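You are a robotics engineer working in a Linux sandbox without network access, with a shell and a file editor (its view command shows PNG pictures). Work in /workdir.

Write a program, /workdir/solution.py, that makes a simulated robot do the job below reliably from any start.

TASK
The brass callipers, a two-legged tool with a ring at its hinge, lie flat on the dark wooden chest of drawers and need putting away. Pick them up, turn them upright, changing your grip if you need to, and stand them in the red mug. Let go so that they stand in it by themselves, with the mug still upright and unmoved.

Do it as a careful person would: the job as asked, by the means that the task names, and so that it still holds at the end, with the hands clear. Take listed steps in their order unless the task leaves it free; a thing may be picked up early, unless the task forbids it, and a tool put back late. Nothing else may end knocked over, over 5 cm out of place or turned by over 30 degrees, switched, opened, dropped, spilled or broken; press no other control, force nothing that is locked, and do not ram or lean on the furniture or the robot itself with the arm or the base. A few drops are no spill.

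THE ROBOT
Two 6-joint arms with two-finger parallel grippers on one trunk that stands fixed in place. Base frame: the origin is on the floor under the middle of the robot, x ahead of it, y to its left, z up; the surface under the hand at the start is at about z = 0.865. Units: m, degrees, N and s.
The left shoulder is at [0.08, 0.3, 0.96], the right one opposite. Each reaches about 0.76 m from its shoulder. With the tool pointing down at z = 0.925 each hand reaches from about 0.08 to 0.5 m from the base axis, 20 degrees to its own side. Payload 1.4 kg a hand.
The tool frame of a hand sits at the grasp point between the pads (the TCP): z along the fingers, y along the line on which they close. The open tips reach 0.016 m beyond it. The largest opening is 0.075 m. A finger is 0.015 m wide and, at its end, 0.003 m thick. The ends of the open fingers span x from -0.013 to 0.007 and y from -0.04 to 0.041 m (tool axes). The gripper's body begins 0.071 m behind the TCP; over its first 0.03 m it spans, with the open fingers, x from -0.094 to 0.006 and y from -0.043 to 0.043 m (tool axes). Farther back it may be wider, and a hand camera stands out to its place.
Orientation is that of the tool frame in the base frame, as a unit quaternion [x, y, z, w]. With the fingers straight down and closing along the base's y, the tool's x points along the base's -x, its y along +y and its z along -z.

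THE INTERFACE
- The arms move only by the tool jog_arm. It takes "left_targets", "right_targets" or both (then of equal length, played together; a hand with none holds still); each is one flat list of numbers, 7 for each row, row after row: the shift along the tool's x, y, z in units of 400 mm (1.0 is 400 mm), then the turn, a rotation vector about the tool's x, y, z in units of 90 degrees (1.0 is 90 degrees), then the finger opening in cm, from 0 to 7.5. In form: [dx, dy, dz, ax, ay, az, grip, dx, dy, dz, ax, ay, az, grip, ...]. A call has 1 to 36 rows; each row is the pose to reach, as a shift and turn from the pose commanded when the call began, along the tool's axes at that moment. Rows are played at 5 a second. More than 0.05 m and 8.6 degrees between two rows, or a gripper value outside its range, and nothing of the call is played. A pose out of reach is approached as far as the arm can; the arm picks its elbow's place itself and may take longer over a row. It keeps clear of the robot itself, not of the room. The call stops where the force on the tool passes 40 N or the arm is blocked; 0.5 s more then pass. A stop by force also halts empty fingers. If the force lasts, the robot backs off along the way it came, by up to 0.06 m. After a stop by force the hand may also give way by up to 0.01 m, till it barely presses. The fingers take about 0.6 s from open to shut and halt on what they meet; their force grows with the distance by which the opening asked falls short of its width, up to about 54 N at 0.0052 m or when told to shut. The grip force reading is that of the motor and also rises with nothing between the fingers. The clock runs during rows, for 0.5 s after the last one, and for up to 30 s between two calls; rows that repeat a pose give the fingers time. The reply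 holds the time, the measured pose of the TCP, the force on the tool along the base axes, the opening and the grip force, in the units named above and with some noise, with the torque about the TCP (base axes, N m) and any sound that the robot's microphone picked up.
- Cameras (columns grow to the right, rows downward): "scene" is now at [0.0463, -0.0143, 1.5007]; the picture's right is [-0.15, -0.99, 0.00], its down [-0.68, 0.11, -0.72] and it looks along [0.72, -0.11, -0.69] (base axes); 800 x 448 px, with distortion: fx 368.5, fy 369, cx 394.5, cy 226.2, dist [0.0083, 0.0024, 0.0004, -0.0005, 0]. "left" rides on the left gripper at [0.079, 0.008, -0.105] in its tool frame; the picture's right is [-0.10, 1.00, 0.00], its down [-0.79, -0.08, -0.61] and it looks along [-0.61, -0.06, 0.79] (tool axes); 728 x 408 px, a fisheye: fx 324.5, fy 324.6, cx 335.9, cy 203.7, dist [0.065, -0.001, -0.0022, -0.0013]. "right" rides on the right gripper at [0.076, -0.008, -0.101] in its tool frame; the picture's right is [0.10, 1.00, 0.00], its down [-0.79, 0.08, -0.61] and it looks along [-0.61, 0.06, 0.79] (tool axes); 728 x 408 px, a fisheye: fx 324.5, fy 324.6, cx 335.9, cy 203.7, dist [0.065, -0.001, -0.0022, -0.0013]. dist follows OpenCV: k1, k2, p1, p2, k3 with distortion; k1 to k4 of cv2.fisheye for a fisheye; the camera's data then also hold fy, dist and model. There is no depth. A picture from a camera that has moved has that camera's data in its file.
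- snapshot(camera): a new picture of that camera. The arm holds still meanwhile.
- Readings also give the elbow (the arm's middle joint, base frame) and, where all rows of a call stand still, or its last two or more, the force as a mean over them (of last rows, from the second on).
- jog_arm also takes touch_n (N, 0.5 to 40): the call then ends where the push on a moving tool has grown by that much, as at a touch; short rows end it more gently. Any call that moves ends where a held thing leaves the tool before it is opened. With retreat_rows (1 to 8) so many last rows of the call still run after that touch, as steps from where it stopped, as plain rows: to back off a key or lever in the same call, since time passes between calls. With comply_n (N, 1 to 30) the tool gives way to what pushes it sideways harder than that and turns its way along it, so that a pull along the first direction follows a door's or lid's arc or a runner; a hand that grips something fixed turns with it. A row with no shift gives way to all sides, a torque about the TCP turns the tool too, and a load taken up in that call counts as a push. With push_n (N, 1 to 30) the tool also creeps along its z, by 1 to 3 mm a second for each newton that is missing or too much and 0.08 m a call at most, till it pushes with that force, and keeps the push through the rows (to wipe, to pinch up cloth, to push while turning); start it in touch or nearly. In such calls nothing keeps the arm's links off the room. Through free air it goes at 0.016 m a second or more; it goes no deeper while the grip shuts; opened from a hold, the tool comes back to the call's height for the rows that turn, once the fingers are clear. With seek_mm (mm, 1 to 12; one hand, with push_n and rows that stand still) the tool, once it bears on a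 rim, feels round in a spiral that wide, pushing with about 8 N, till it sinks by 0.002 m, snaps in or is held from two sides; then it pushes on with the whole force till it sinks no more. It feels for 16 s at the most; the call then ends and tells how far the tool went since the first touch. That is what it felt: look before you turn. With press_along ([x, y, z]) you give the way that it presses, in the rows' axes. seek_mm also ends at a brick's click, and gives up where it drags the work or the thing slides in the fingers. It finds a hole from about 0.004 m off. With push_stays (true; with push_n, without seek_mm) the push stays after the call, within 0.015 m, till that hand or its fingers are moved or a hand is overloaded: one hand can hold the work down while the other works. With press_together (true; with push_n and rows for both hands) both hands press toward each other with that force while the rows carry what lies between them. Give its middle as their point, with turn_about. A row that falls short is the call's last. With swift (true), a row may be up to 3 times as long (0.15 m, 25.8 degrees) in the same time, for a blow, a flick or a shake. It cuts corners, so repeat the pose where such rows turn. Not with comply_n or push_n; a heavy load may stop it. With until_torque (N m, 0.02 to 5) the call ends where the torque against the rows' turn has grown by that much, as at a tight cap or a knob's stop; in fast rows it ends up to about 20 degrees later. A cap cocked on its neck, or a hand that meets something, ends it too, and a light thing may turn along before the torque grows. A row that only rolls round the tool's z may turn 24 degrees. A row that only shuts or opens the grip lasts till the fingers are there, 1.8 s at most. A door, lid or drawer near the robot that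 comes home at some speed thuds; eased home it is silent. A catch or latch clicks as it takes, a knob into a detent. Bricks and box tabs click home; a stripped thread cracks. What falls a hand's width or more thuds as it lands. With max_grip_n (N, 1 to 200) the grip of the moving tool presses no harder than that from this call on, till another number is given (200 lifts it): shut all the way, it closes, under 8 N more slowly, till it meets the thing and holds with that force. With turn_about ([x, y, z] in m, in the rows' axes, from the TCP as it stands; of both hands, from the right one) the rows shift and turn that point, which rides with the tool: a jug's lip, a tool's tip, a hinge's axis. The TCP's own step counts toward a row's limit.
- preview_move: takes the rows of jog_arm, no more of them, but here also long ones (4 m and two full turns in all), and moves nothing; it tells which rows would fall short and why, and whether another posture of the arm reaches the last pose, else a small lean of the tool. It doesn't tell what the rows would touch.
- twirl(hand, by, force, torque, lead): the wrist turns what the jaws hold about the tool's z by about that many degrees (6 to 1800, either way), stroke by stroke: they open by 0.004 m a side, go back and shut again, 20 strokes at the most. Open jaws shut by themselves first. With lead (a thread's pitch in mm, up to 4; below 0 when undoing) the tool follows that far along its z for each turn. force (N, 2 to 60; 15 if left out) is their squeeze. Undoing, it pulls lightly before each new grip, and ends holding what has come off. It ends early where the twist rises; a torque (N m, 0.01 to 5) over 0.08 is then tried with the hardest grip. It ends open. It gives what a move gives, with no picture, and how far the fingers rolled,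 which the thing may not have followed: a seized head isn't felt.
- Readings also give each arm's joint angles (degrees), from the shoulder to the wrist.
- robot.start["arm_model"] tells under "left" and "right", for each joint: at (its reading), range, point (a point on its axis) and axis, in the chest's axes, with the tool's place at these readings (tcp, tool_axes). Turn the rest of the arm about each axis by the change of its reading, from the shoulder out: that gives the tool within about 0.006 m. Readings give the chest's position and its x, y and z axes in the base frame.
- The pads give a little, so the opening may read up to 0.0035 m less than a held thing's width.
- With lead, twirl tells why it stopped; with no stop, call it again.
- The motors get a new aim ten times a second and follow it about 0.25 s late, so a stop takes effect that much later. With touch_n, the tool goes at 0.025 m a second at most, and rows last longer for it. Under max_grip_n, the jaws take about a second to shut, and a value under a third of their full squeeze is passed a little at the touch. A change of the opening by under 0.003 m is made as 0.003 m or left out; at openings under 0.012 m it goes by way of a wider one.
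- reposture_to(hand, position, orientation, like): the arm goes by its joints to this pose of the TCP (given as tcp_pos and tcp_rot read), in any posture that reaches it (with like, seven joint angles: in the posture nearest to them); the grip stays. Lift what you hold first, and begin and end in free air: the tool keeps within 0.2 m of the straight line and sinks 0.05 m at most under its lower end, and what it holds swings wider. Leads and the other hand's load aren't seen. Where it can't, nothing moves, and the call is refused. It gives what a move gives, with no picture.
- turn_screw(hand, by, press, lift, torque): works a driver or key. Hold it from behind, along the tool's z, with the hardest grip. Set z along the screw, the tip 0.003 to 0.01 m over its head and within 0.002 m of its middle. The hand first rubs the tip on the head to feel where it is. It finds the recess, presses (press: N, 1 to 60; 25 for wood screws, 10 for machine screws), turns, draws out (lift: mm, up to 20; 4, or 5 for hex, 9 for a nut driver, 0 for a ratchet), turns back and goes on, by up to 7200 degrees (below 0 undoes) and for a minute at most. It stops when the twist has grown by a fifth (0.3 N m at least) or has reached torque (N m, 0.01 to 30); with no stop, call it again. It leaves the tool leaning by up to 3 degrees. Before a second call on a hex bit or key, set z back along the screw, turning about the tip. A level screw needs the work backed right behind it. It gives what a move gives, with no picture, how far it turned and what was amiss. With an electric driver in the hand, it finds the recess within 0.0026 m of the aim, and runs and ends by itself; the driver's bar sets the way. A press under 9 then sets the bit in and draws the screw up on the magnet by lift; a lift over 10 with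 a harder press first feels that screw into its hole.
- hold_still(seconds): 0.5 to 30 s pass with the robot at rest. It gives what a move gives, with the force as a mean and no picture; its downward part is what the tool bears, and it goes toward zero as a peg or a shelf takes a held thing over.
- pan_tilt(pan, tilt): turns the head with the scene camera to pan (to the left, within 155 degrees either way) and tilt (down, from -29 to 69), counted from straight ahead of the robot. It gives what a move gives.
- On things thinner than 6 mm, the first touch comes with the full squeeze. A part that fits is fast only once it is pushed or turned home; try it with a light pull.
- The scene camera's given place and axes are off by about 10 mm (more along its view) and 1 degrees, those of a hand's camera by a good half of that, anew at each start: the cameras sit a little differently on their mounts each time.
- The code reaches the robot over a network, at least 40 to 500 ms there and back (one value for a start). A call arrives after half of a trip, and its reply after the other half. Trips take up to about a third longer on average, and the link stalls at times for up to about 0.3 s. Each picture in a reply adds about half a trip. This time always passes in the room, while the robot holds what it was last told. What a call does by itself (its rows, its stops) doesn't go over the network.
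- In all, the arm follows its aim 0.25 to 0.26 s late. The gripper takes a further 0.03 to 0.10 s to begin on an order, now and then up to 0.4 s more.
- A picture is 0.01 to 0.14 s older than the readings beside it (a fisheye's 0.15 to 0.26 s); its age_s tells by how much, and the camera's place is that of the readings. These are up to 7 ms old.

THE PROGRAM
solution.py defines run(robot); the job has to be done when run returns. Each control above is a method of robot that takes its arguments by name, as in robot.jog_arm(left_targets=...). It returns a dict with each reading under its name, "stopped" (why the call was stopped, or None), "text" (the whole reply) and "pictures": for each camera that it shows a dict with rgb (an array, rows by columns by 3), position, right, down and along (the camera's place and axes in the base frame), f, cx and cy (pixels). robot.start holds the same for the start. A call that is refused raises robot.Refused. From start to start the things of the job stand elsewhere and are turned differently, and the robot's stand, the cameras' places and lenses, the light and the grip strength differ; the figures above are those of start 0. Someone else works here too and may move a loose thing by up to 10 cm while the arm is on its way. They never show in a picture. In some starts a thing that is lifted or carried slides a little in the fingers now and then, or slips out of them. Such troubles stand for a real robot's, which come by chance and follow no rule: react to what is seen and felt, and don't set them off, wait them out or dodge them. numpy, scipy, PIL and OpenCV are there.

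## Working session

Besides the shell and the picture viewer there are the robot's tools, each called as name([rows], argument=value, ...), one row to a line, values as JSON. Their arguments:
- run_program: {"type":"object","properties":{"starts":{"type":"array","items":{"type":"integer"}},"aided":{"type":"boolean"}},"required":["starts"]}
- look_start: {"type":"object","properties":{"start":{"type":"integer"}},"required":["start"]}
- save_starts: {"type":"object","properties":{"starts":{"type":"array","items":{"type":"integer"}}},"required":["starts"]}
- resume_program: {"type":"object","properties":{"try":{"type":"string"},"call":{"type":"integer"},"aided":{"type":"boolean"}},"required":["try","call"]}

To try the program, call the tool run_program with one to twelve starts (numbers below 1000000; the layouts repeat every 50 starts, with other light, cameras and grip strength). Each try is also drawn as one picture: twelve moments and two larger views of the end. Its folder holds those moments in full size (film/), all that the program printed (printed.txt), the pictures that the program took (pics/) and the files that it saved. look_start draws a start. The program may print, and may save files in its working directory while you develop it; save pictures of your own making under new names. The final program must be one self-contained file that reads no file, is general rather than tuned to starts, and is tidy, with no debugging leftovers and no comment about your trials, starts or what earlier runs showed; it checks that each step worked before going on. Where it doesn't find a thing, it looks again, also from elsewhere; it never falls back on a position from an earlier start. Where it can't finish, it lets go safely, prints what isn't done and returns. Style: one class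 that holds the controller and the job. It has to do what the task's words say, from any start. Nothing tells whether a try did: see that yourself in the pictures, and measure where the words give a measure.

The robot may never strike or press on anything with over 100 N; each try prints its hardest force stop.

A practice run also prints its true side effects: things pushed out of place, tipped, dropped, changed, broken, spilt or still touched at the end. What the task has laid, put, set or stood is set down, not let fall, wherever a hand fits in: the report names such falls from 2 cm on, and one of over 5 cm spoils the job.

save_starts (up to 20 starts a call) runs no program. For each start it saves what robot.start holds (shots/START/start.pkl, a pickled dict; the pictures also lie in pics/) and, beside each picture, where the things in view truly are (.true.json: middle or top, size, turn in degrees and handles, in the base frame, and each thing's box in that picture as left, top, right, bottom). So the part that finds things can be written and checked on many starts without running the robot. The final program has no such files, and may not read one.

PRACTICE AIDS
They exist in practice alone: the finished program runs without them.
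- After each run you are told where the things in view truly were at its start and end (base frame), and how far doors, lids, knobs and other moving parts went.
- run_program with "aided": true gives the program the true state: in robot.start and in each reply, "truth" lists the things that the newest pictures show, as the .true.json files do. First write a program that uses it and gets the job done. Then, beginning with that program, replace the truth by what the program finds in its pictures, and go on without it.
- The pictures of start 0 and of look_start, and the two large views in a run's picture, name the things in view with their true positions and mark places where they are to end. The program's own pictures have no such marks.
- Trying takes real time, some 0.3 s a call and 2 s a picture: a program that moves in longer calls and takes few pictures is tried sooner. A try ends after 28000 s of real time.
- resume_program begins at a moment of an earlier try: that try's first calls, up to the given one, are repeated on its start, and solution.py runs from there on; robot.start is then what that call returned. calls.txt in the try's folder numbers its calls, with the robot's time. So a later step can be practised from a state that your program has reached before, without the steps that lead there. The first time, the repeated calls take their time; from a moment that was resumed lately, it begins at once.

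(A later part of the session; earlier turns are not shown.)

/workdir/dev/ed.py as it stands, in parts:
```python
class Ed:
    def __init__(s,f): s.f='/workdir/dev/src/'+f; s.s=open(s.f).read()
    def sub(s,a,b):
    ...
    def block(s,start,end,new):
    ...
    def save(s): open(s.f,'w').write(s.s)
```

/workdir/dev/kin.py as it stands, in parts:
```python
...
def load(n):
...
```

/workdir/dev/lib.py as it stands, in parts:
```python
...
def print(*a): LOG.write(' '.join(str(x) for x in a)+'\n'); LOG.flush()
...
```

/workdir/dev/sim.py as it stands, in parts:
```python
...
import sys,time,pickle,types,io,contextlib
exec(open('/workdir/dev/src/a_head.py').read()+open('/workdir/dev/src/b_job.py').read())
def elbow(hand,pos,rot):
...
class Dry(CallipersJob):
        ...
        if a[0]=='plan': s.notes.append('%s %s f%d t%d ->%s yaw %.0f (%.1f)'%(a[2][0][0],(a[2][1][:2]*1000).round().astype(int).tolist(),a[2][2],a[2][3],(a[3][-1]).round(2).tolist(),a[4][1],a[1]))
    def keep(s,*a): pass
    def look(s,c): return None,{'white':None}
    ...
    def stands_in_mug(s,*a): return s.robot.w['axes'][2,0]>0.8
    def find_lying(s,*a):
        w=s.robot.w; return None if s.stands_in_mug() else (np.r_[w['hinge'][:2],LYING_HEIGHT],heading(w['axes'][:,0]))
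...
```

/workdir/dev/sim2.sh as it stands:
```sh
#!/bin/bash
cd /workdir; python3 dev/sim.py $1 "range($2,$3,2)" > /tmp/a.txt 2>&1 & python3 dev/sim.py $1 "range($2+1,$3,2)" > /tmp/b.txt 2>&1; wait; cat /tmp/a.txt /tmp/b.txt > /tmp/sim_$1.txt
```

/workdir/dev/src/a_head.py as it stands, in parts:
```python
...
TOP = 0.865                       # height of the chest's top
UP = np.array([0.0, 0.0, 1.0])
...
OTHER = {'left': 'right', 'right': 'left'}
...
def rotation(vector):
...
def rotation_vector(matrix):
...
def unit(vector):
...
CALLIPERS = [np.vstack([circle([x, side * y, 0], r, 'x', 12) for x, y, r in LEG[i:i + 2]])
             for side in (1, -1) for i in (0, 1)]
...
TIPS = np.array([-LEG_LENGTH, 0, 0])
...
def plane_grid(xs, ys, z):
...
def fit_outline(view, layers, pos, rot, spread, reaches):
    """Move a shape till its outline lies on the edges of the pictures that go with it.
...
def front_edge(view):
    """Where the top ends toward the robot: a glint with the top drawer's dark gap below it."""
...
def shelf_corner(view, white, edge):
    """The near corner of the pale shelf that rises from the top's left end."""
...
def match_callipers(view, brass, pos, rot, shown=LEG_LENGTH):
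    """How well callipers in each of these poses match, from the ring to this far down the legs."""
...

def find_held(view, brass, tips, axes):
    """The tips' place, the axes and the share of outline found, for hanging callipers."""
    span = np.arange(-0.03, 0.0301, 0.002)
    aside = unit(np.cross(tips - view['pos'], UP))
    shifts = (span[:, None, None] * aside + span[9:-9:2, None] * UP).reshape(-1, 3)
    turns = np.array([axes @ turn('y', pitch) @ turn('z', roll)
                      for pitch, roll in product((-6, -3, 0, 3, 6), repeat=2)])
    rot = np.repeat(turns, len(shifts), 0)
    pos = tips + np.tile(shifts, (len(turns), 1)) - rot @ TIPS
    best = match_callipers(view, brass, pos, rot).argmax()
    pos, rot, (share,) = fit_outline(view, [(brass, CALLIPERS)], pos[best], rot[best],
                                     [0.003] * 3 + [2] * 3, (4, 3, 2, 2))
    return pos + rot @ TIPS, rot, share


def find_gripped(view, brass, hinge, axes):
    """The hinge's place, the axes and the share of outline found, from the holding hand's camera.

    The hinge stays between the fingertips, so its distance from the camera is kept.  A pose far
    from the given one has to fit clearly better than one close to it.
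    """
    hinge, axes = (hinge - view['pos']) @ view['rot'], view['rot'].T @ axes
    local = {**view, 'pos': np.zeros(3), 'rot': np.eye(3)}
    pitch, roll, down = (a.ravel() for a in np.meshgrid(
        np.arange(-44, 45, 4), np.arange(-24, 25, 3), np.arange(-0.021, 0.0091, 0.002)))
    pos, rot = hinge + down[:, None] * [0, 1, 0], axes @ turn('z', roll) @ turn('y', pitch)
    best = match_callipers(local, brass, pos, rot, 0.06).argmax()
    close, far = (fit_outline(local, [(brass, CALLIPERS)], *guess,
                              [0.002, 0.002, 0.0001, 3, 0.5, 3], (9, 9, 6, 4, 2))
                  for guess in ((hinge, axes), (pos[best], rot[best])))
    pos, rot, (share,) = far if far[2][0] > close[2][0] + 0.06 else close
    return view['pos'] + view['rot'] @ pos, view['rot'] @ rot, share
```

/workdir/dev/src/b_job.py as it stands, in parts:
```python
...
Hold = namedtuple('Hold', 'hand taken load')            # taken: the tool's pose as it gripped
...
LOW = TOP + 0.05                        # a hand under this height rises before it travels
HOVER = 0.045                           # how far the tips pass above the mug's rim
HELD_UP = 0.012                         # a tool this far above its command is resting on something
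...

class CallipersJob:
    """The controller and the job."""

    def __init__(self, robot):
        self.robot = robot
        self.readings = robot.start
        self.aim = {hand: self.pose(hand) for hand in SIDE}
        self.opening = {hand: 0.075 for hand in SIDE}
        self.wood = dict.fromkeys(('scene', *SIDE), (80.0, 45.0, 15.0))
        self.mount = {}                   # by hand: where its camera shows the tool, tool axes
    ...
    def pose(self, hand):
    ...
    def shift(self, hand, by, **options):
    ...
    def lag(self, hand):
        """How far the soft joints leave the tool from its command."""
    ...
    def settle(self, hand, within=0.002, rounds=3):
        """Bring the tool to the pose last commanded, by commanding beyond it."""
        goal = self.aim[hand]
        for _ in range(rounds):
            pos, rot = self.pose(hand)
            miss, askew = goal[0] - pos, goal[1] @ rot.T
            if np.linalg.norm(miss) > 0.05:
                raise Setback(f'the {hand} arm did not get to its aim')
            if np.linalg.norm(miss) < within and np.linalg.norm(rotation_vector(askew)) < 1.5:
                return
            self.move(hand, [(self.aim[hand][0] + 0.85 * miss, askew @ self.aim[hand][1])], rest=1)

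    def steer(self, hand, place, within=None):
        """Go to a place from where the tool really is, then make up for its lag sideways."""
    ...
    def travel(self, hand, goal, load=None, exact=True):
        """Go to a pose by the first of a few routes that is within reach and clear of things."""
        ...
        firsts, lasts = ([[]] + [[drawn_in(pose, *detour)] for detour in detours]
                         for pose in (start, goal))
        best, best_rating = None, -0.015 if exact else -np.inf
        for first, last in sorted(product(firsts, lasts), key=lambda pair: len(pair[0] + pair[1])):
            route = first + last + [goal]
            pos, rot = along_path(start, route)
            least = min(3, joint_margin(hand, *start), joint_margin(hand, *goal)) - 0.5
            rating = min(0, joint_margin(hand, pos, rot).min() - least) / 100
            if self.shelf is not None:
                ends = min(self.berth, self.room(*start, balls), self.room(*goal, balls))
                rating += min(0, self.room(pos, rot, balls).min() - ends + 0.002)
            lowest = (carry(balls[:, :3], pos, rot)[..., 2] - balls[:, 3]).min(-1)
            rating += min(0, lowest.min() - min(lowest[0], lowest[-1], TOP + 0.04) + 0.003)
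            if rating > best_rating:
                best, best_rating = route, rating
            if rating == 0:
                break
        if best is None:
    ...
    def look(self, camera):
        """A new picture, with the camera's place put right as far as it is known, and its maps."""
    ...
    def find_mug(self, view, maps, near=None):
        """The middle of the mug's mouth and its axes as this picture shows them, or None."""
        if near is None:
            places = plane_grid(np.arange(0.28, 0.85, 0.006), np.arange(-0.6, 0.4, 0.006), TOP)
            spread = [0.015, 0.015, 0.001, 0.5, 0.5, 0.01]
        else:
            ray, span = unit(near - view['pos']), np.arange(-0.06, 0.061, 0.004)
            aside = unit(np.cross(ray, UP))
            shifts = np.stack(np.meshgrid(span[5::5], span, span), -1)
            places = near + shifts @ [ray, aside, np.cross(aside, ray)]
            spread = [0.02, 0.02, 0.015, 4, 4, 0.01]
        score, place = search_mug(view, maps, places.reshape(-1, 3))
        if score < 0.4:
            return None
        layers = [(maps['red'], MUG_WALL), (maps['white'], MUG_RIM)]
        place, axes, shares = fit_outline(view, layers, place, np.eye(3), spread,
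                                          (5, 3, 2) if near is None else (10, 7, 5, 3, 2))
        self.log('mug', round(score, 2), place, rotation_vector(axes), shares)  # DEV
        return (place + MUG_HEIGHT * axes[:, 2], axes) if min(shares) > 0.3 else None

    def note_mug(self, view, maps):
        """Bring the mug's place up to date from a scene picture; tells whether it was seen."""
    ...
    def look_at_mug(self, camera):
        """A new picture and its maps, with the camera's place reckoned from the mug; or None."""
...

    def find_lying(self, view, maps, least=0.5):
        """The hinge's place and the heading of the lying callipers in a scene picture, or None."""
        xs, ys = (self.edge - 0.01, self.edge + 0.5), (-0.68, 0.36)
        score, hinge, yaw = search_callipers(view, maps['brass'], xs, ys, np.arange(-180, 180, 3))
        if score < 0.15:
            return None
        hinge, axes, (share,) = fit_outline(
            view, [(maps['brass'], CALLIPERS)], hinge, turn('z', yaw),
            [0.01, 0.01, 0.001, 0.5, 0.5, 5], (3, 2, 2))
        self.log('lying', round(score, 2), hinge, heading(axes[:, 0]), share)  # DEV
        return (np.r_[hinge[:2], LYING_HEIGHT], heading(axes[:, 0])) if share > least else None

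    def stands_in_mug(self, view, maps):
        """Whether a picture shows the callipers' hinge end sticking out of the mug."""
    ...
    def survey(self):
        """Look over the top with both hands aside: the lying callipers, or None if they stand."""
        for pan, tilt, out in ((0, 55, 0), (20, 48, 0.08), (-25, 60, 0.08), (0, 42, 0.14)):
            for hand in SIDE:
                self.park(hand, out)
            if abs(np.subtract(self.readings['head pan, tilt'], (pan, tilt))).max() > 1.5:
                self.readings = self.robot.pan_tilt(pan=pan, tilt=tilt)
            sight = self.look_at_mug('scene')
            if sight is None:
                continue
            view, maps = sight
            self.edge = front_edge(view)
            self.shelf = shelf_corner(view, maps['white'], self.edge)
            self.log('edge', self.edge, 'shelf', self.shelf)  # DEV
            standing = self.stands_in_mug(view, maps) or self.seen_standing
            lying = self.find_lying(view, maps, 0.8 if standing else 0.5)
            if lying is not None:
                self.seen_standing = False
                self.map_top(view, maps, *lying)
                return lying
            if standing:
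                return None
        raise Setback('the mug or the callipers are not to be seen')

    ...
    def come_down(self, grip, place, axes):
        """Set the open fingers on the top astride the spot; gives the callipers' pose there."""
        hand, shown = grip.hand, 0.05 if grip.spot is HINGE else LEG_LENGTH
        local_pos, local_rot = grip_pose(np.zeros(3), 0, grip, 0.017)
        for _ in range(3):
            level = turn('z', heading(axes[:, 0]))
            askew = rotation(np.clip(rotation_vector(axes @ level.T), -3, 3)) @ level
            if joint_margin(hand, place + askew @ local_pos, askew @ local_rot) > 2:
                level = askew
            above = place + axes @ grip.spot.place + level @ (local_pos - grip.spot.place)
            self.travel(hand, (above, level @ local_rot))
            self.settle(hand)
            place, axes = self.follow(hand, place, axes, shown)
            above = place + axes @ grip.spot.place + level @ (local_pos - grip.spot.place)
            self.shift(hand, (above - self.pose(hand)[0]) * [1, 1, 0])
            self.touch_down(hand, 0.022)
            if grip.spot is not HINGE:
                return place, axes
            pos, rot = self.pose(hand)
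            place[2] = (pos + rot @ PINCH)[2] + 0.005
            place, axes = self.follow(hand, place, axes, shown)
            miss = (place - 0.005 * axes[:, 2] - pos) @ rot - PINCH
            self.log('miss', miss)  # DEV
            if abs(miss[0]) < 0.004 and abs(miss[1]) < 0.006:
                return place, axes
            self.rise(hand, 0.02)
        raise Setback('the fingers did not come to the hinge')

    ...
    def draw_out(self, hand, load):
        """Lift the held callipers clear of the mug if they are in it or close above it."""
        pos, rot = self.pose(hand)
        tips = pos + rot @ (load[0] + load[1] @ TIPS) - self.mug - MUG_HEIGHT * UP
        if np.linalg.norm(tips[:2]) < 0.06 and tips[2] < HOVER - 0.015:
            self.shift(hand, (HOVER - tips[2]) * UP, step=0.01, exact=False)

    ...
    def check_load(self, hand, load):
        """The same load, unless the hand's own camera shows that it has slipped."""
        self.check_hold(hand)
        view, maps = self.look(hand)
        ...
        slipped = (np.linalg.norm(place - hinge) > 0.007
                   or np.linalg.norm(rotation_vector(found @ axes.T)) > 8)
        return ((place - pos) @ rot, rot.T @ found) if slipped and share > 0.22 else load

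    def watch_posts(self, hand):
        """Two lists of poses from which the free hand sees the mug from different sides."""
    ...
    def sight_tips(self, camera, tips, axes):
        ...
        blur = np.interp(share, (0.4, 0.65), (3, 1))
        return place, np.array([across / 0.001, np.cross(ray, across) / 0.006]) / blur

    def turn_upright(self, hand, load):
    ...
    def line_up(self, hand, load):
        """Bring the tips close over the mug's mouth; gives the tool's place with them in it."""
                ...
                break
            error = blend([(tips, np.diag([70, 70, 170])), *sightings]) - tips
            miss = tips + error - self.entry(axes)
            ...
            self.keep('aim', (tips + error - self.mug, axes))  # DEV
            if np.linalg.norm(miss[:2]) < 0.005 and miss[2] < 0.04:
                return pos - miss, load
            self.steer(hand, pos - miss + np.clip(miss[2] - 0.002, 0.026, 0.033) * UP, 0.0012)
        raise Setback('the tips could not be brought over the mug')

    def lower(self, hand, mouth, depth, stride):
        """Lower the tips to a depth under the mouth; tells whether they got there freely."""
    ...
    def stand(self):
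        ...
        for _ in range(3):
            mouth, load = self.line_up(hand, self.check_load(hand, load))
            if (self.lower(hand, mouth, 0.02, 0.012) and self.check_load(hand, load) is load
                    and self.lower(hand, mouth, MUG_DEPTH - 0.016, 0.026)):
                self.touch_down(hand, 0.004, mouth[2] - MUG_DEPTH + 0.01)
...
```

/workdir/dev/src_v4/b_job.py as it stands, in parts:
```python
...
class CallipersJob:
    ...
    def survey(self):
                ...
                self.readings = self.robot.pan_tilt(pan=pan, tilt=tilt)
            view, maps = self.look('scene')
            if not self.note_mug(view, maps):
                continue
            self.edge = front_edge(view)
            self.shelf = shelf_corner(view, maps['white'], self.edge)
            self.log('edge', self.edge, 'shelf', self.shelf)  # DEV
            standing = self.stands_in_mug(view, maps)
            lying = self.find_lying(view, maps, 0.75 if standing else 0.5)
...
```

```bash
cd /workdir; cp -r dev/src dev/src_v6; grep -h "^lying" runs/01[5-9]*/log.txt runs/020*/log.txt | awk '{print $NF, $2}' | sort -n | head -12 | tr '\n' ';'; cat > dev/e6.py <<'E'
import sys; sys.path.insert(0,'/workdir/dev')
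from ed import Ed
a=Ed('a_head.py')
a.block('def find_held(','def find_gripped(','''def find_held(view, brass, tips, axes):
    """The tips' place, the axes and the share of outline found, for hanging callipers."""
    ahead = unit((tips - view['pos']) * [1, 1, 0])
    aside, lean = (a.reshape(-1, 1) for a in np.meshgrid(
        np.arange(-0.03, 0.0301, 0.0015), np.arange(-8, 9, 2)))
    rot = rotation(lean * ahead) @ axes
    fits = []
    for height in np.arange(-0.028, 0.015, 0.007):
        pos = tips + aside * np.cross(ahead, UP) + height * UP - rot @ TIPS
        best = match_callipers(view, brass, pos, rot).argmax()
        fits.append(fit_outline(view, [(brass, CALLIPERS)], pos[best], rot[best],
                                [0.003] * 3 + [2] * 3, (4, 3, 2, 2)))
    pos, rot, (share,) = max(
        fits, key=lambda fit: fit[2][0] + match_callipers(view, brass, *fit[:2]))
    return pos + rot @ TIPS, rot, share


''')
a.save()
b=Ed('b_job.py')
b.sub('HOVER = 0.045 ','HOVER = 0.06  ')
b.sub('''class CallipersJob:
''','''def as_load(tool, hinge, axes):
    """The load for callipers seen in this pose; the pads hold the hinge's disc square to them."""
    pos, rot = tool
    along = axes[:, 0] @ rot
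    flat = unit(np.cross(along, [0, 1, 0]))
    return (hinge - pos) @ rot * [1, 0, 1], np.stack([along, np.cross(flat, along), flat], -1)


class CallipersJob:
''')
b.sub('''        pos, rot = self.pose(hand)
        self.hold = Hold(hand, (pos, rot), ((place - pos) @ rot * [1, 0, 1], rot.T @ axes))
''','''        self.hold = Hold(hand, self.pose(hand), as_load(self.pose(hand), place, axes))
''')
b.sub('''                   or np.linalg.norm(rotation_vector(found @ axes.T)) > 8)
        return ((place - pos) @ rot, rot.T @ found) if slipped and share > 0.22 else load
''','''                   or found[:, 0] @ axes[:, 0] < np.cos(np.radians(7)))
        return as_load((pos, rot), place, found) if slipped and share > 0.22 else load
''')
b.sub('''            places = plane_grid(np.arange(0.28, 0.85, 0.006), np.arange(-0.6, 0.4, 0.006), TOP)
            spread = [0.015, 0.015, 0.001, 0.5, 0.5, 0.01]
''','''            places = plane_grid(self.edge + np.arange(0, 0.5, 0.006),
                                self.shelf[1] + np.arange(-0.9, 0.03, 0.006), TOP)
            spread, least = [0.015, 0.015, 0.001, 0.5, 0.5, 0.01], (0.45, 0.6)
''')
b.sub('''            spread = [0.02, 0.02, 0.015, 4, 4, 0.01]
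''','''            spread, least = [0.02, 0.02, 0.015, 4, 4, 0.01], (0.3, 0.3)
''')
b.sub('''if min(shares) > 0.3 else None
''','''if all(np.greater(shares, least)) else None
''')
b.sub('''            sight = self.look_at_mug('scene')
            if sight is None:
                continue
            view, maps = sight
            self.edge = front_edge(view)
            self.shelf = shelf_corner(view, maps['white'], self.edge)
            self.log('edge', self.edge, 'shelf', self.shelf)  # DEV
''','''            view, maps = self.look('scene')
            edge = front_edge(view)
            self.edge, self.shelf = edge, shelf_corner(view, maps['white'], edge)
            self.log('edge', self.edge, 'shelf', self.shelf)  # DEV
            if not self.note_mug(view, maps):
                continue
'''.replace('''            edge = front_edge(view)
            self.edge, self.shelf = edge, shelf_corner(view, maps['white'], edge)
''','''            self.edge = front_edge(view)
            self.shelf = shelf_corner(view, maps['white'], self.edge)
'''))
b.sub("            if self.shelf is not None:\n","            if self.mug is not None:\n")
b.sub("least=0.5):","least=0.6):")
b.sub("0.8 if standing else 0.5)","0.8 if standing else 0.6)")
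b.sub("self.shift(hand, (above - self.pose(hand)[0]) * [1, 1, 0])","self.shift(hand, (above - self.pose(hand)[0]) * [1, 1, 0], exact=False)")
b.sub('''        if np.linalg.norm(tips[:2]) < 0.06 and tips[2] < HOVER - 0.015:
''','''        hanging = (rot @ load[1])[2, 0] > 0.7
        if hanging and np.linalg.norm(tips[:2]) < 0.15 and tips[2] < HOVER - 0.01:
''')
b.sub('"""Lift the held callipers clear of the mug if they are in it or close above it."""','"""Lift the held callipers well above the rim if they hang in the mug or near it."""')
b.sub('''        return place, np.array([across / 0.001, np.cross(ray, across) / 0.006]) / blur
''','''        height_blur = np.interp(abs(ray @ axes[:, 1]), (0.8, 0.92), (0.003, 0.01))
        return place, np.array([across / 0.001, np.cross(ray, across) / height_blur]) / blur
''')
b.sub("np.diag([70, 70, 170])","np.eye(3) / 0.014")
b.sub('''            if np.linalg.norm(miss[:2]) < 0.005 and miss[2] < 0.04:
                return pos - miss, load
            self.steer(hand, pos - miss + np.clip(miss[2] - 0.002, 0.026, 0.033) * UP, 0.0012)
''','''            if np.linalg.norm(miss[:2]) < 0.005 and miss[2] < 0.05:
                return pos - miss, load
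            self.steer(hand, pos - miss + (0.036 + self.lag(hand)[2]) * UP, 0.0012)
''')
b.sub('''            mouth, load = self.line_up(hand, self.check_load(hand, load))
''','''            mouth, load = self.line_up(hand, self.check_load(hand, load))
            mouth = self.dev_mouth(hand, mouth)  # DEV
''')
b.save()
E
python3 dev/e6.py
```

```text
0.178 0.160;0.408 0.190;0.458 0.180;0.459 0.190;0.472 0.190;0.473 0.240;0.486 0.170;0.508 0.180;0.510 0.170;0.512 0.190;0.519 0.250;0.520 0.280;
```

```bash
cd /workdir; grep -h "^lying" runs/01[5-9]*/log.txt runs/020*/log.txt | awk '{print $NF, $2}' | sort -n | head -45 | tr '\n' ';'; echo; grep -h "^lying" runs/01[5-9]*/log.txt runs/020*/log.txt | awk '{print $2, $NF}' | sort -n | head -45 | tr '\n' ';'; grep -h "^lying" runs/01[5-9]*/log.txt runs/020*/log.txt | wc -l
```

```text
0.178 0.160;0.408 0.190;0.458 0.180;0.459 0.190;0.472 0.190;0.473 0.240;0.486 0.170;0.508 0.180;0.510 0.170;0.512 0.190;0.519 0.250;0.520 0.280;0.524 0.180;0.532 0.200;0.535 0.170;0.536 0.160;0.540 0.160;0.541 0.180;0.545 0.160;0.549 0.220;0.551 0.150;0.564 0.160;0.567 0.370;0.568 0.210;0.569 0.160;0.569 0.240;0.571 0.180;0.580 0.220;0.584 0.160;0.595 0.270;0.596 0.240;0.610 0.230;0.612 0.180;0.617 0.240;0.619 0.220;0.619 0.310;0.620 0.270;0.621 0.280;0.632 0.310;0.640 0.350;0.641 0.340;0.670 0.300;0.690 0.310;0.707 0.300;0.707 0.320;
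0.150 0.551;0.160 0.178;0.160 0.536;0.160 0.540;0.160 0.545;0.160 0.564;0.160 0.569;0.160 0.584;0.170 0.486;0.170 0.510;0.170 0.535;0.180 0.458;0.180 0.508;0.180 0.524;0.180 0.541;0.180 0.571;0.180 0.612;0.190 0.408;0.190 0.459;0.190 0.472;0.190 0.512;0.200 0.532;0.210 0.568;0.220 0.549;0.220 0.580;0.220 0.619;0.230 0.610;0.240 0.473;0.240 0.569;0.240 0.596;0.240 0.617;0.250 0.519;0.270 0.595;0.270 0.620;0.270 0.730;0.280 0.520;0.280 0.621;0.280 0.712;0.290 0.757;0.300 0.670;0.300 0.707;0.310 0.619;0.310 0.632;0.310 0.690;0.310 0.720;230
```

```bash
cd /workdir; cat > dev/lying.py <<'E'
import glob,re,numpy as np
T=[];F=[]
for d in sorted(glob.glob('/workdir/runs/01[5-9]*')+glob.glob('/workdir/runs/02*')):
    c=None
    for l in open(d+'/log.txt'):
        if ' snap ' in l and '[' in l and ' y' in l: c=eval(l[l.index('['):l.index(']')+1]); t=int(re.search(r' t(\d+)',l).group(1))
        if l.startswith('lying'):
            p=eval(l[l.index('['):l.index(']')+1]); sc=float(l.split()[1]); sh=float(l.split()[-1])
            (T if t>80 and np.hypot(p[0]-c[0],p[1]-c[1])<0.08 else F).append((sh,sc,d[-12:],np.round(p[:2],2).tolist(),t))
print(len(T),sorted(T)[:8],sorted(T,key=lambda x:x[1])[:5]); print(len(F),sorted(F)[-8:])
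E
python3 dev/lying.py
```

```text
180 [(0.838, 0.41, '/019_start62', [0.66, -0.07], 88), (0.839, 0.35, 's/015_start4', [0.65, -0.02], 88), (0.845, 0.39, '020_start125', [0.64, -0.08], 88), (0.852, 0.38, '/017_start22', [0.65, -0.06], 88), (0.864, 0.38, '/017_start22', [0.65, -0.06], 88), (0.865, 0.42, '/017_start22', [0.57, -0.02], 90), (0.867, 0.46, '/017_start22', [0.5, -0.11], 90), (0.875, 0.41, '/017_start22', [0.53, -0.02], 90)] [(0.839, 0.35, 's/015_start4', [0.65, -0.02], 88), (0.882, 0.35, '020_start125', [0.64, -0.08], 88), (0.928, 0.37, '020_start117', [0.59, -0.08], 88), (0.864, 0.38, '/017_start22', [0.65, -0.06], 88), (0.852, 0.38, '/017_start22', [0.65, -0.06], 88)]
50 [(0.69, 0.31, '020_start109', [0.63, 0.25], 28), (0.707, 0.3, 's/016_start8', [0.73, 0.25], 28), (0.707, 0.32, '/017_start28', [0.59, 0.26], 29), (0.712, 0.28, '/016_start15', [0.6, 0.24], 29), (0.714, 0.35, '/018_start29', [0.68, 0.23], 28), (0.72, 0.31, '/019_start71', [0.52, 0.11], 28), (0.73, 0.27, '/017_start16', [0.61, 0.08], 28), (0.757, 0.29, '020_start115', [0.6, 0.24], 28)]
```

```bash
cd /workdir; cat > dev/e6.py <<'E'
import sys; sys.path.insert(0,'/workdir/dev')
from ed import Ed
b=Ed('b_job.py')
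b.sub('''            standing = self.stands_in_mug(view, maps) or self.seen_standing
            lying = self.find_lying(view, maps, 0.8 if standing else 0.6)
''','''            standing = int(self.stands_in_mug(view, maps)) + int(self.seen_standing)
            lying = self.find_lying(view, maps, least=0.6 + 0.2 * standing)
''')
b.save()
open('/workdir/dev/src/c_dev.py','a').write('''
def _dev_mouth(self, hand, mouth):
    side = self.pose(hand)[1][:, 1] * [1, 1, 0]
    self.travel(OTHER[hand], self.watch_posts(OTHER[hand])[1][0], exact=False)
    for off in (0, 0.024, -0.024):
        self.steer(hand, mouth + off * side + 0.03 * UP, 0.0012)
        self.lower(hand, mouth + off * side, 0.025, 0.012)
        sight = self.look_at_mug(OTHER[hand])
        if sight: self.keep('inmouth', (off, sight[0]['pos'], sight[0]['rot'], self.mug, self.wood[OTHER[hand]], self.pose(hand)))
        self.steer(hand, mouth + off * side + 0.035 * UP)
    self.steer(hand, mouth + 0.03 * UP, 0.0012)
    return mouth
CallipersJob.dev_mouth = _dev_mouth
''')
E
python3 dev/e6.py; sed -i 's/^    def keep(s,\*a): pass/    def keep(s,*a): pass\n    def dev_mouth(s,h,m): return m/' dev/sim.py; dev/build.sh; for m in base cal mug; do dev/sim2.sh $m 0 40; echo $m; cut -c1-4 /tmp/sim_$m.txt | sort | uniq -c; grep -v "^ok" /tmp/sim_$m.txt | cut -c1-260 | head -5; done
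```

```text
1400 solution.py
base
      4     
      8   Fi
      2 Trac
      2 Type
Traceback (most recent call last):
  File "/workdir/dev/sim.py", line 93, in <module>
    with contextlib.redirect_stdout(o): j.run()
                                        ~~~~~^^
  File "<string>", line 1334, in run
cal
      4     
      8   Fi
      2 Trac
      2 Type
Traceback (most recent call last):
  File "/workdir/dev/sim.py", line 93, in <module>
    with contextlib.redirect_stdout(o): j.run()
                                        ~~~~~^^
  File "<string>", line 1334, in run
mug
      4     
      8   Fi
      2 Trac
      2 Type
Traceback (most recent call last):
  File "/workdir/dev/sim.py", line 93, in <module>
    with contextlib.redirect_stdout(o): j.run()
                                        ~~~~~^^
  File "<string>", line 1334, in run
```

```bash
cd /workdir; sed -i 's/def find_lying(s,\*a):/def find_lying(s,*a,**k):/' dev/sim.py; for m in base cal mug; do dev/sim2.sh $m 0 40; echo $m; cut -c1-4 /tmp/sim_$m.txt | sort | uniq -c; grep -v "^ok" /tmp/sim_$m.txt | cut -c1-260 | head -5; done
```

```text
base
     40 ok  
cal
      1 OK* 
     39 ok  
OK*  30 c(0.52,-0.02) mug(0.37,0.12,213) cal(0.56,0.06,16)  | r [-90, -20] f0 t18 ->[0.47, 0.04] yaw 16 (2.0) | left lean 11 grip 10 posts (45, 42)/(90, 33) ['the left arm fell short'] 9s
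mug
      1 FAIL
     39 ok  
FAIL 13 c(0.62,-0.12) mug(0.67,0.14,94) cal(0.66,-0.12,0)  ['the mug is out of reach'] 3s
```

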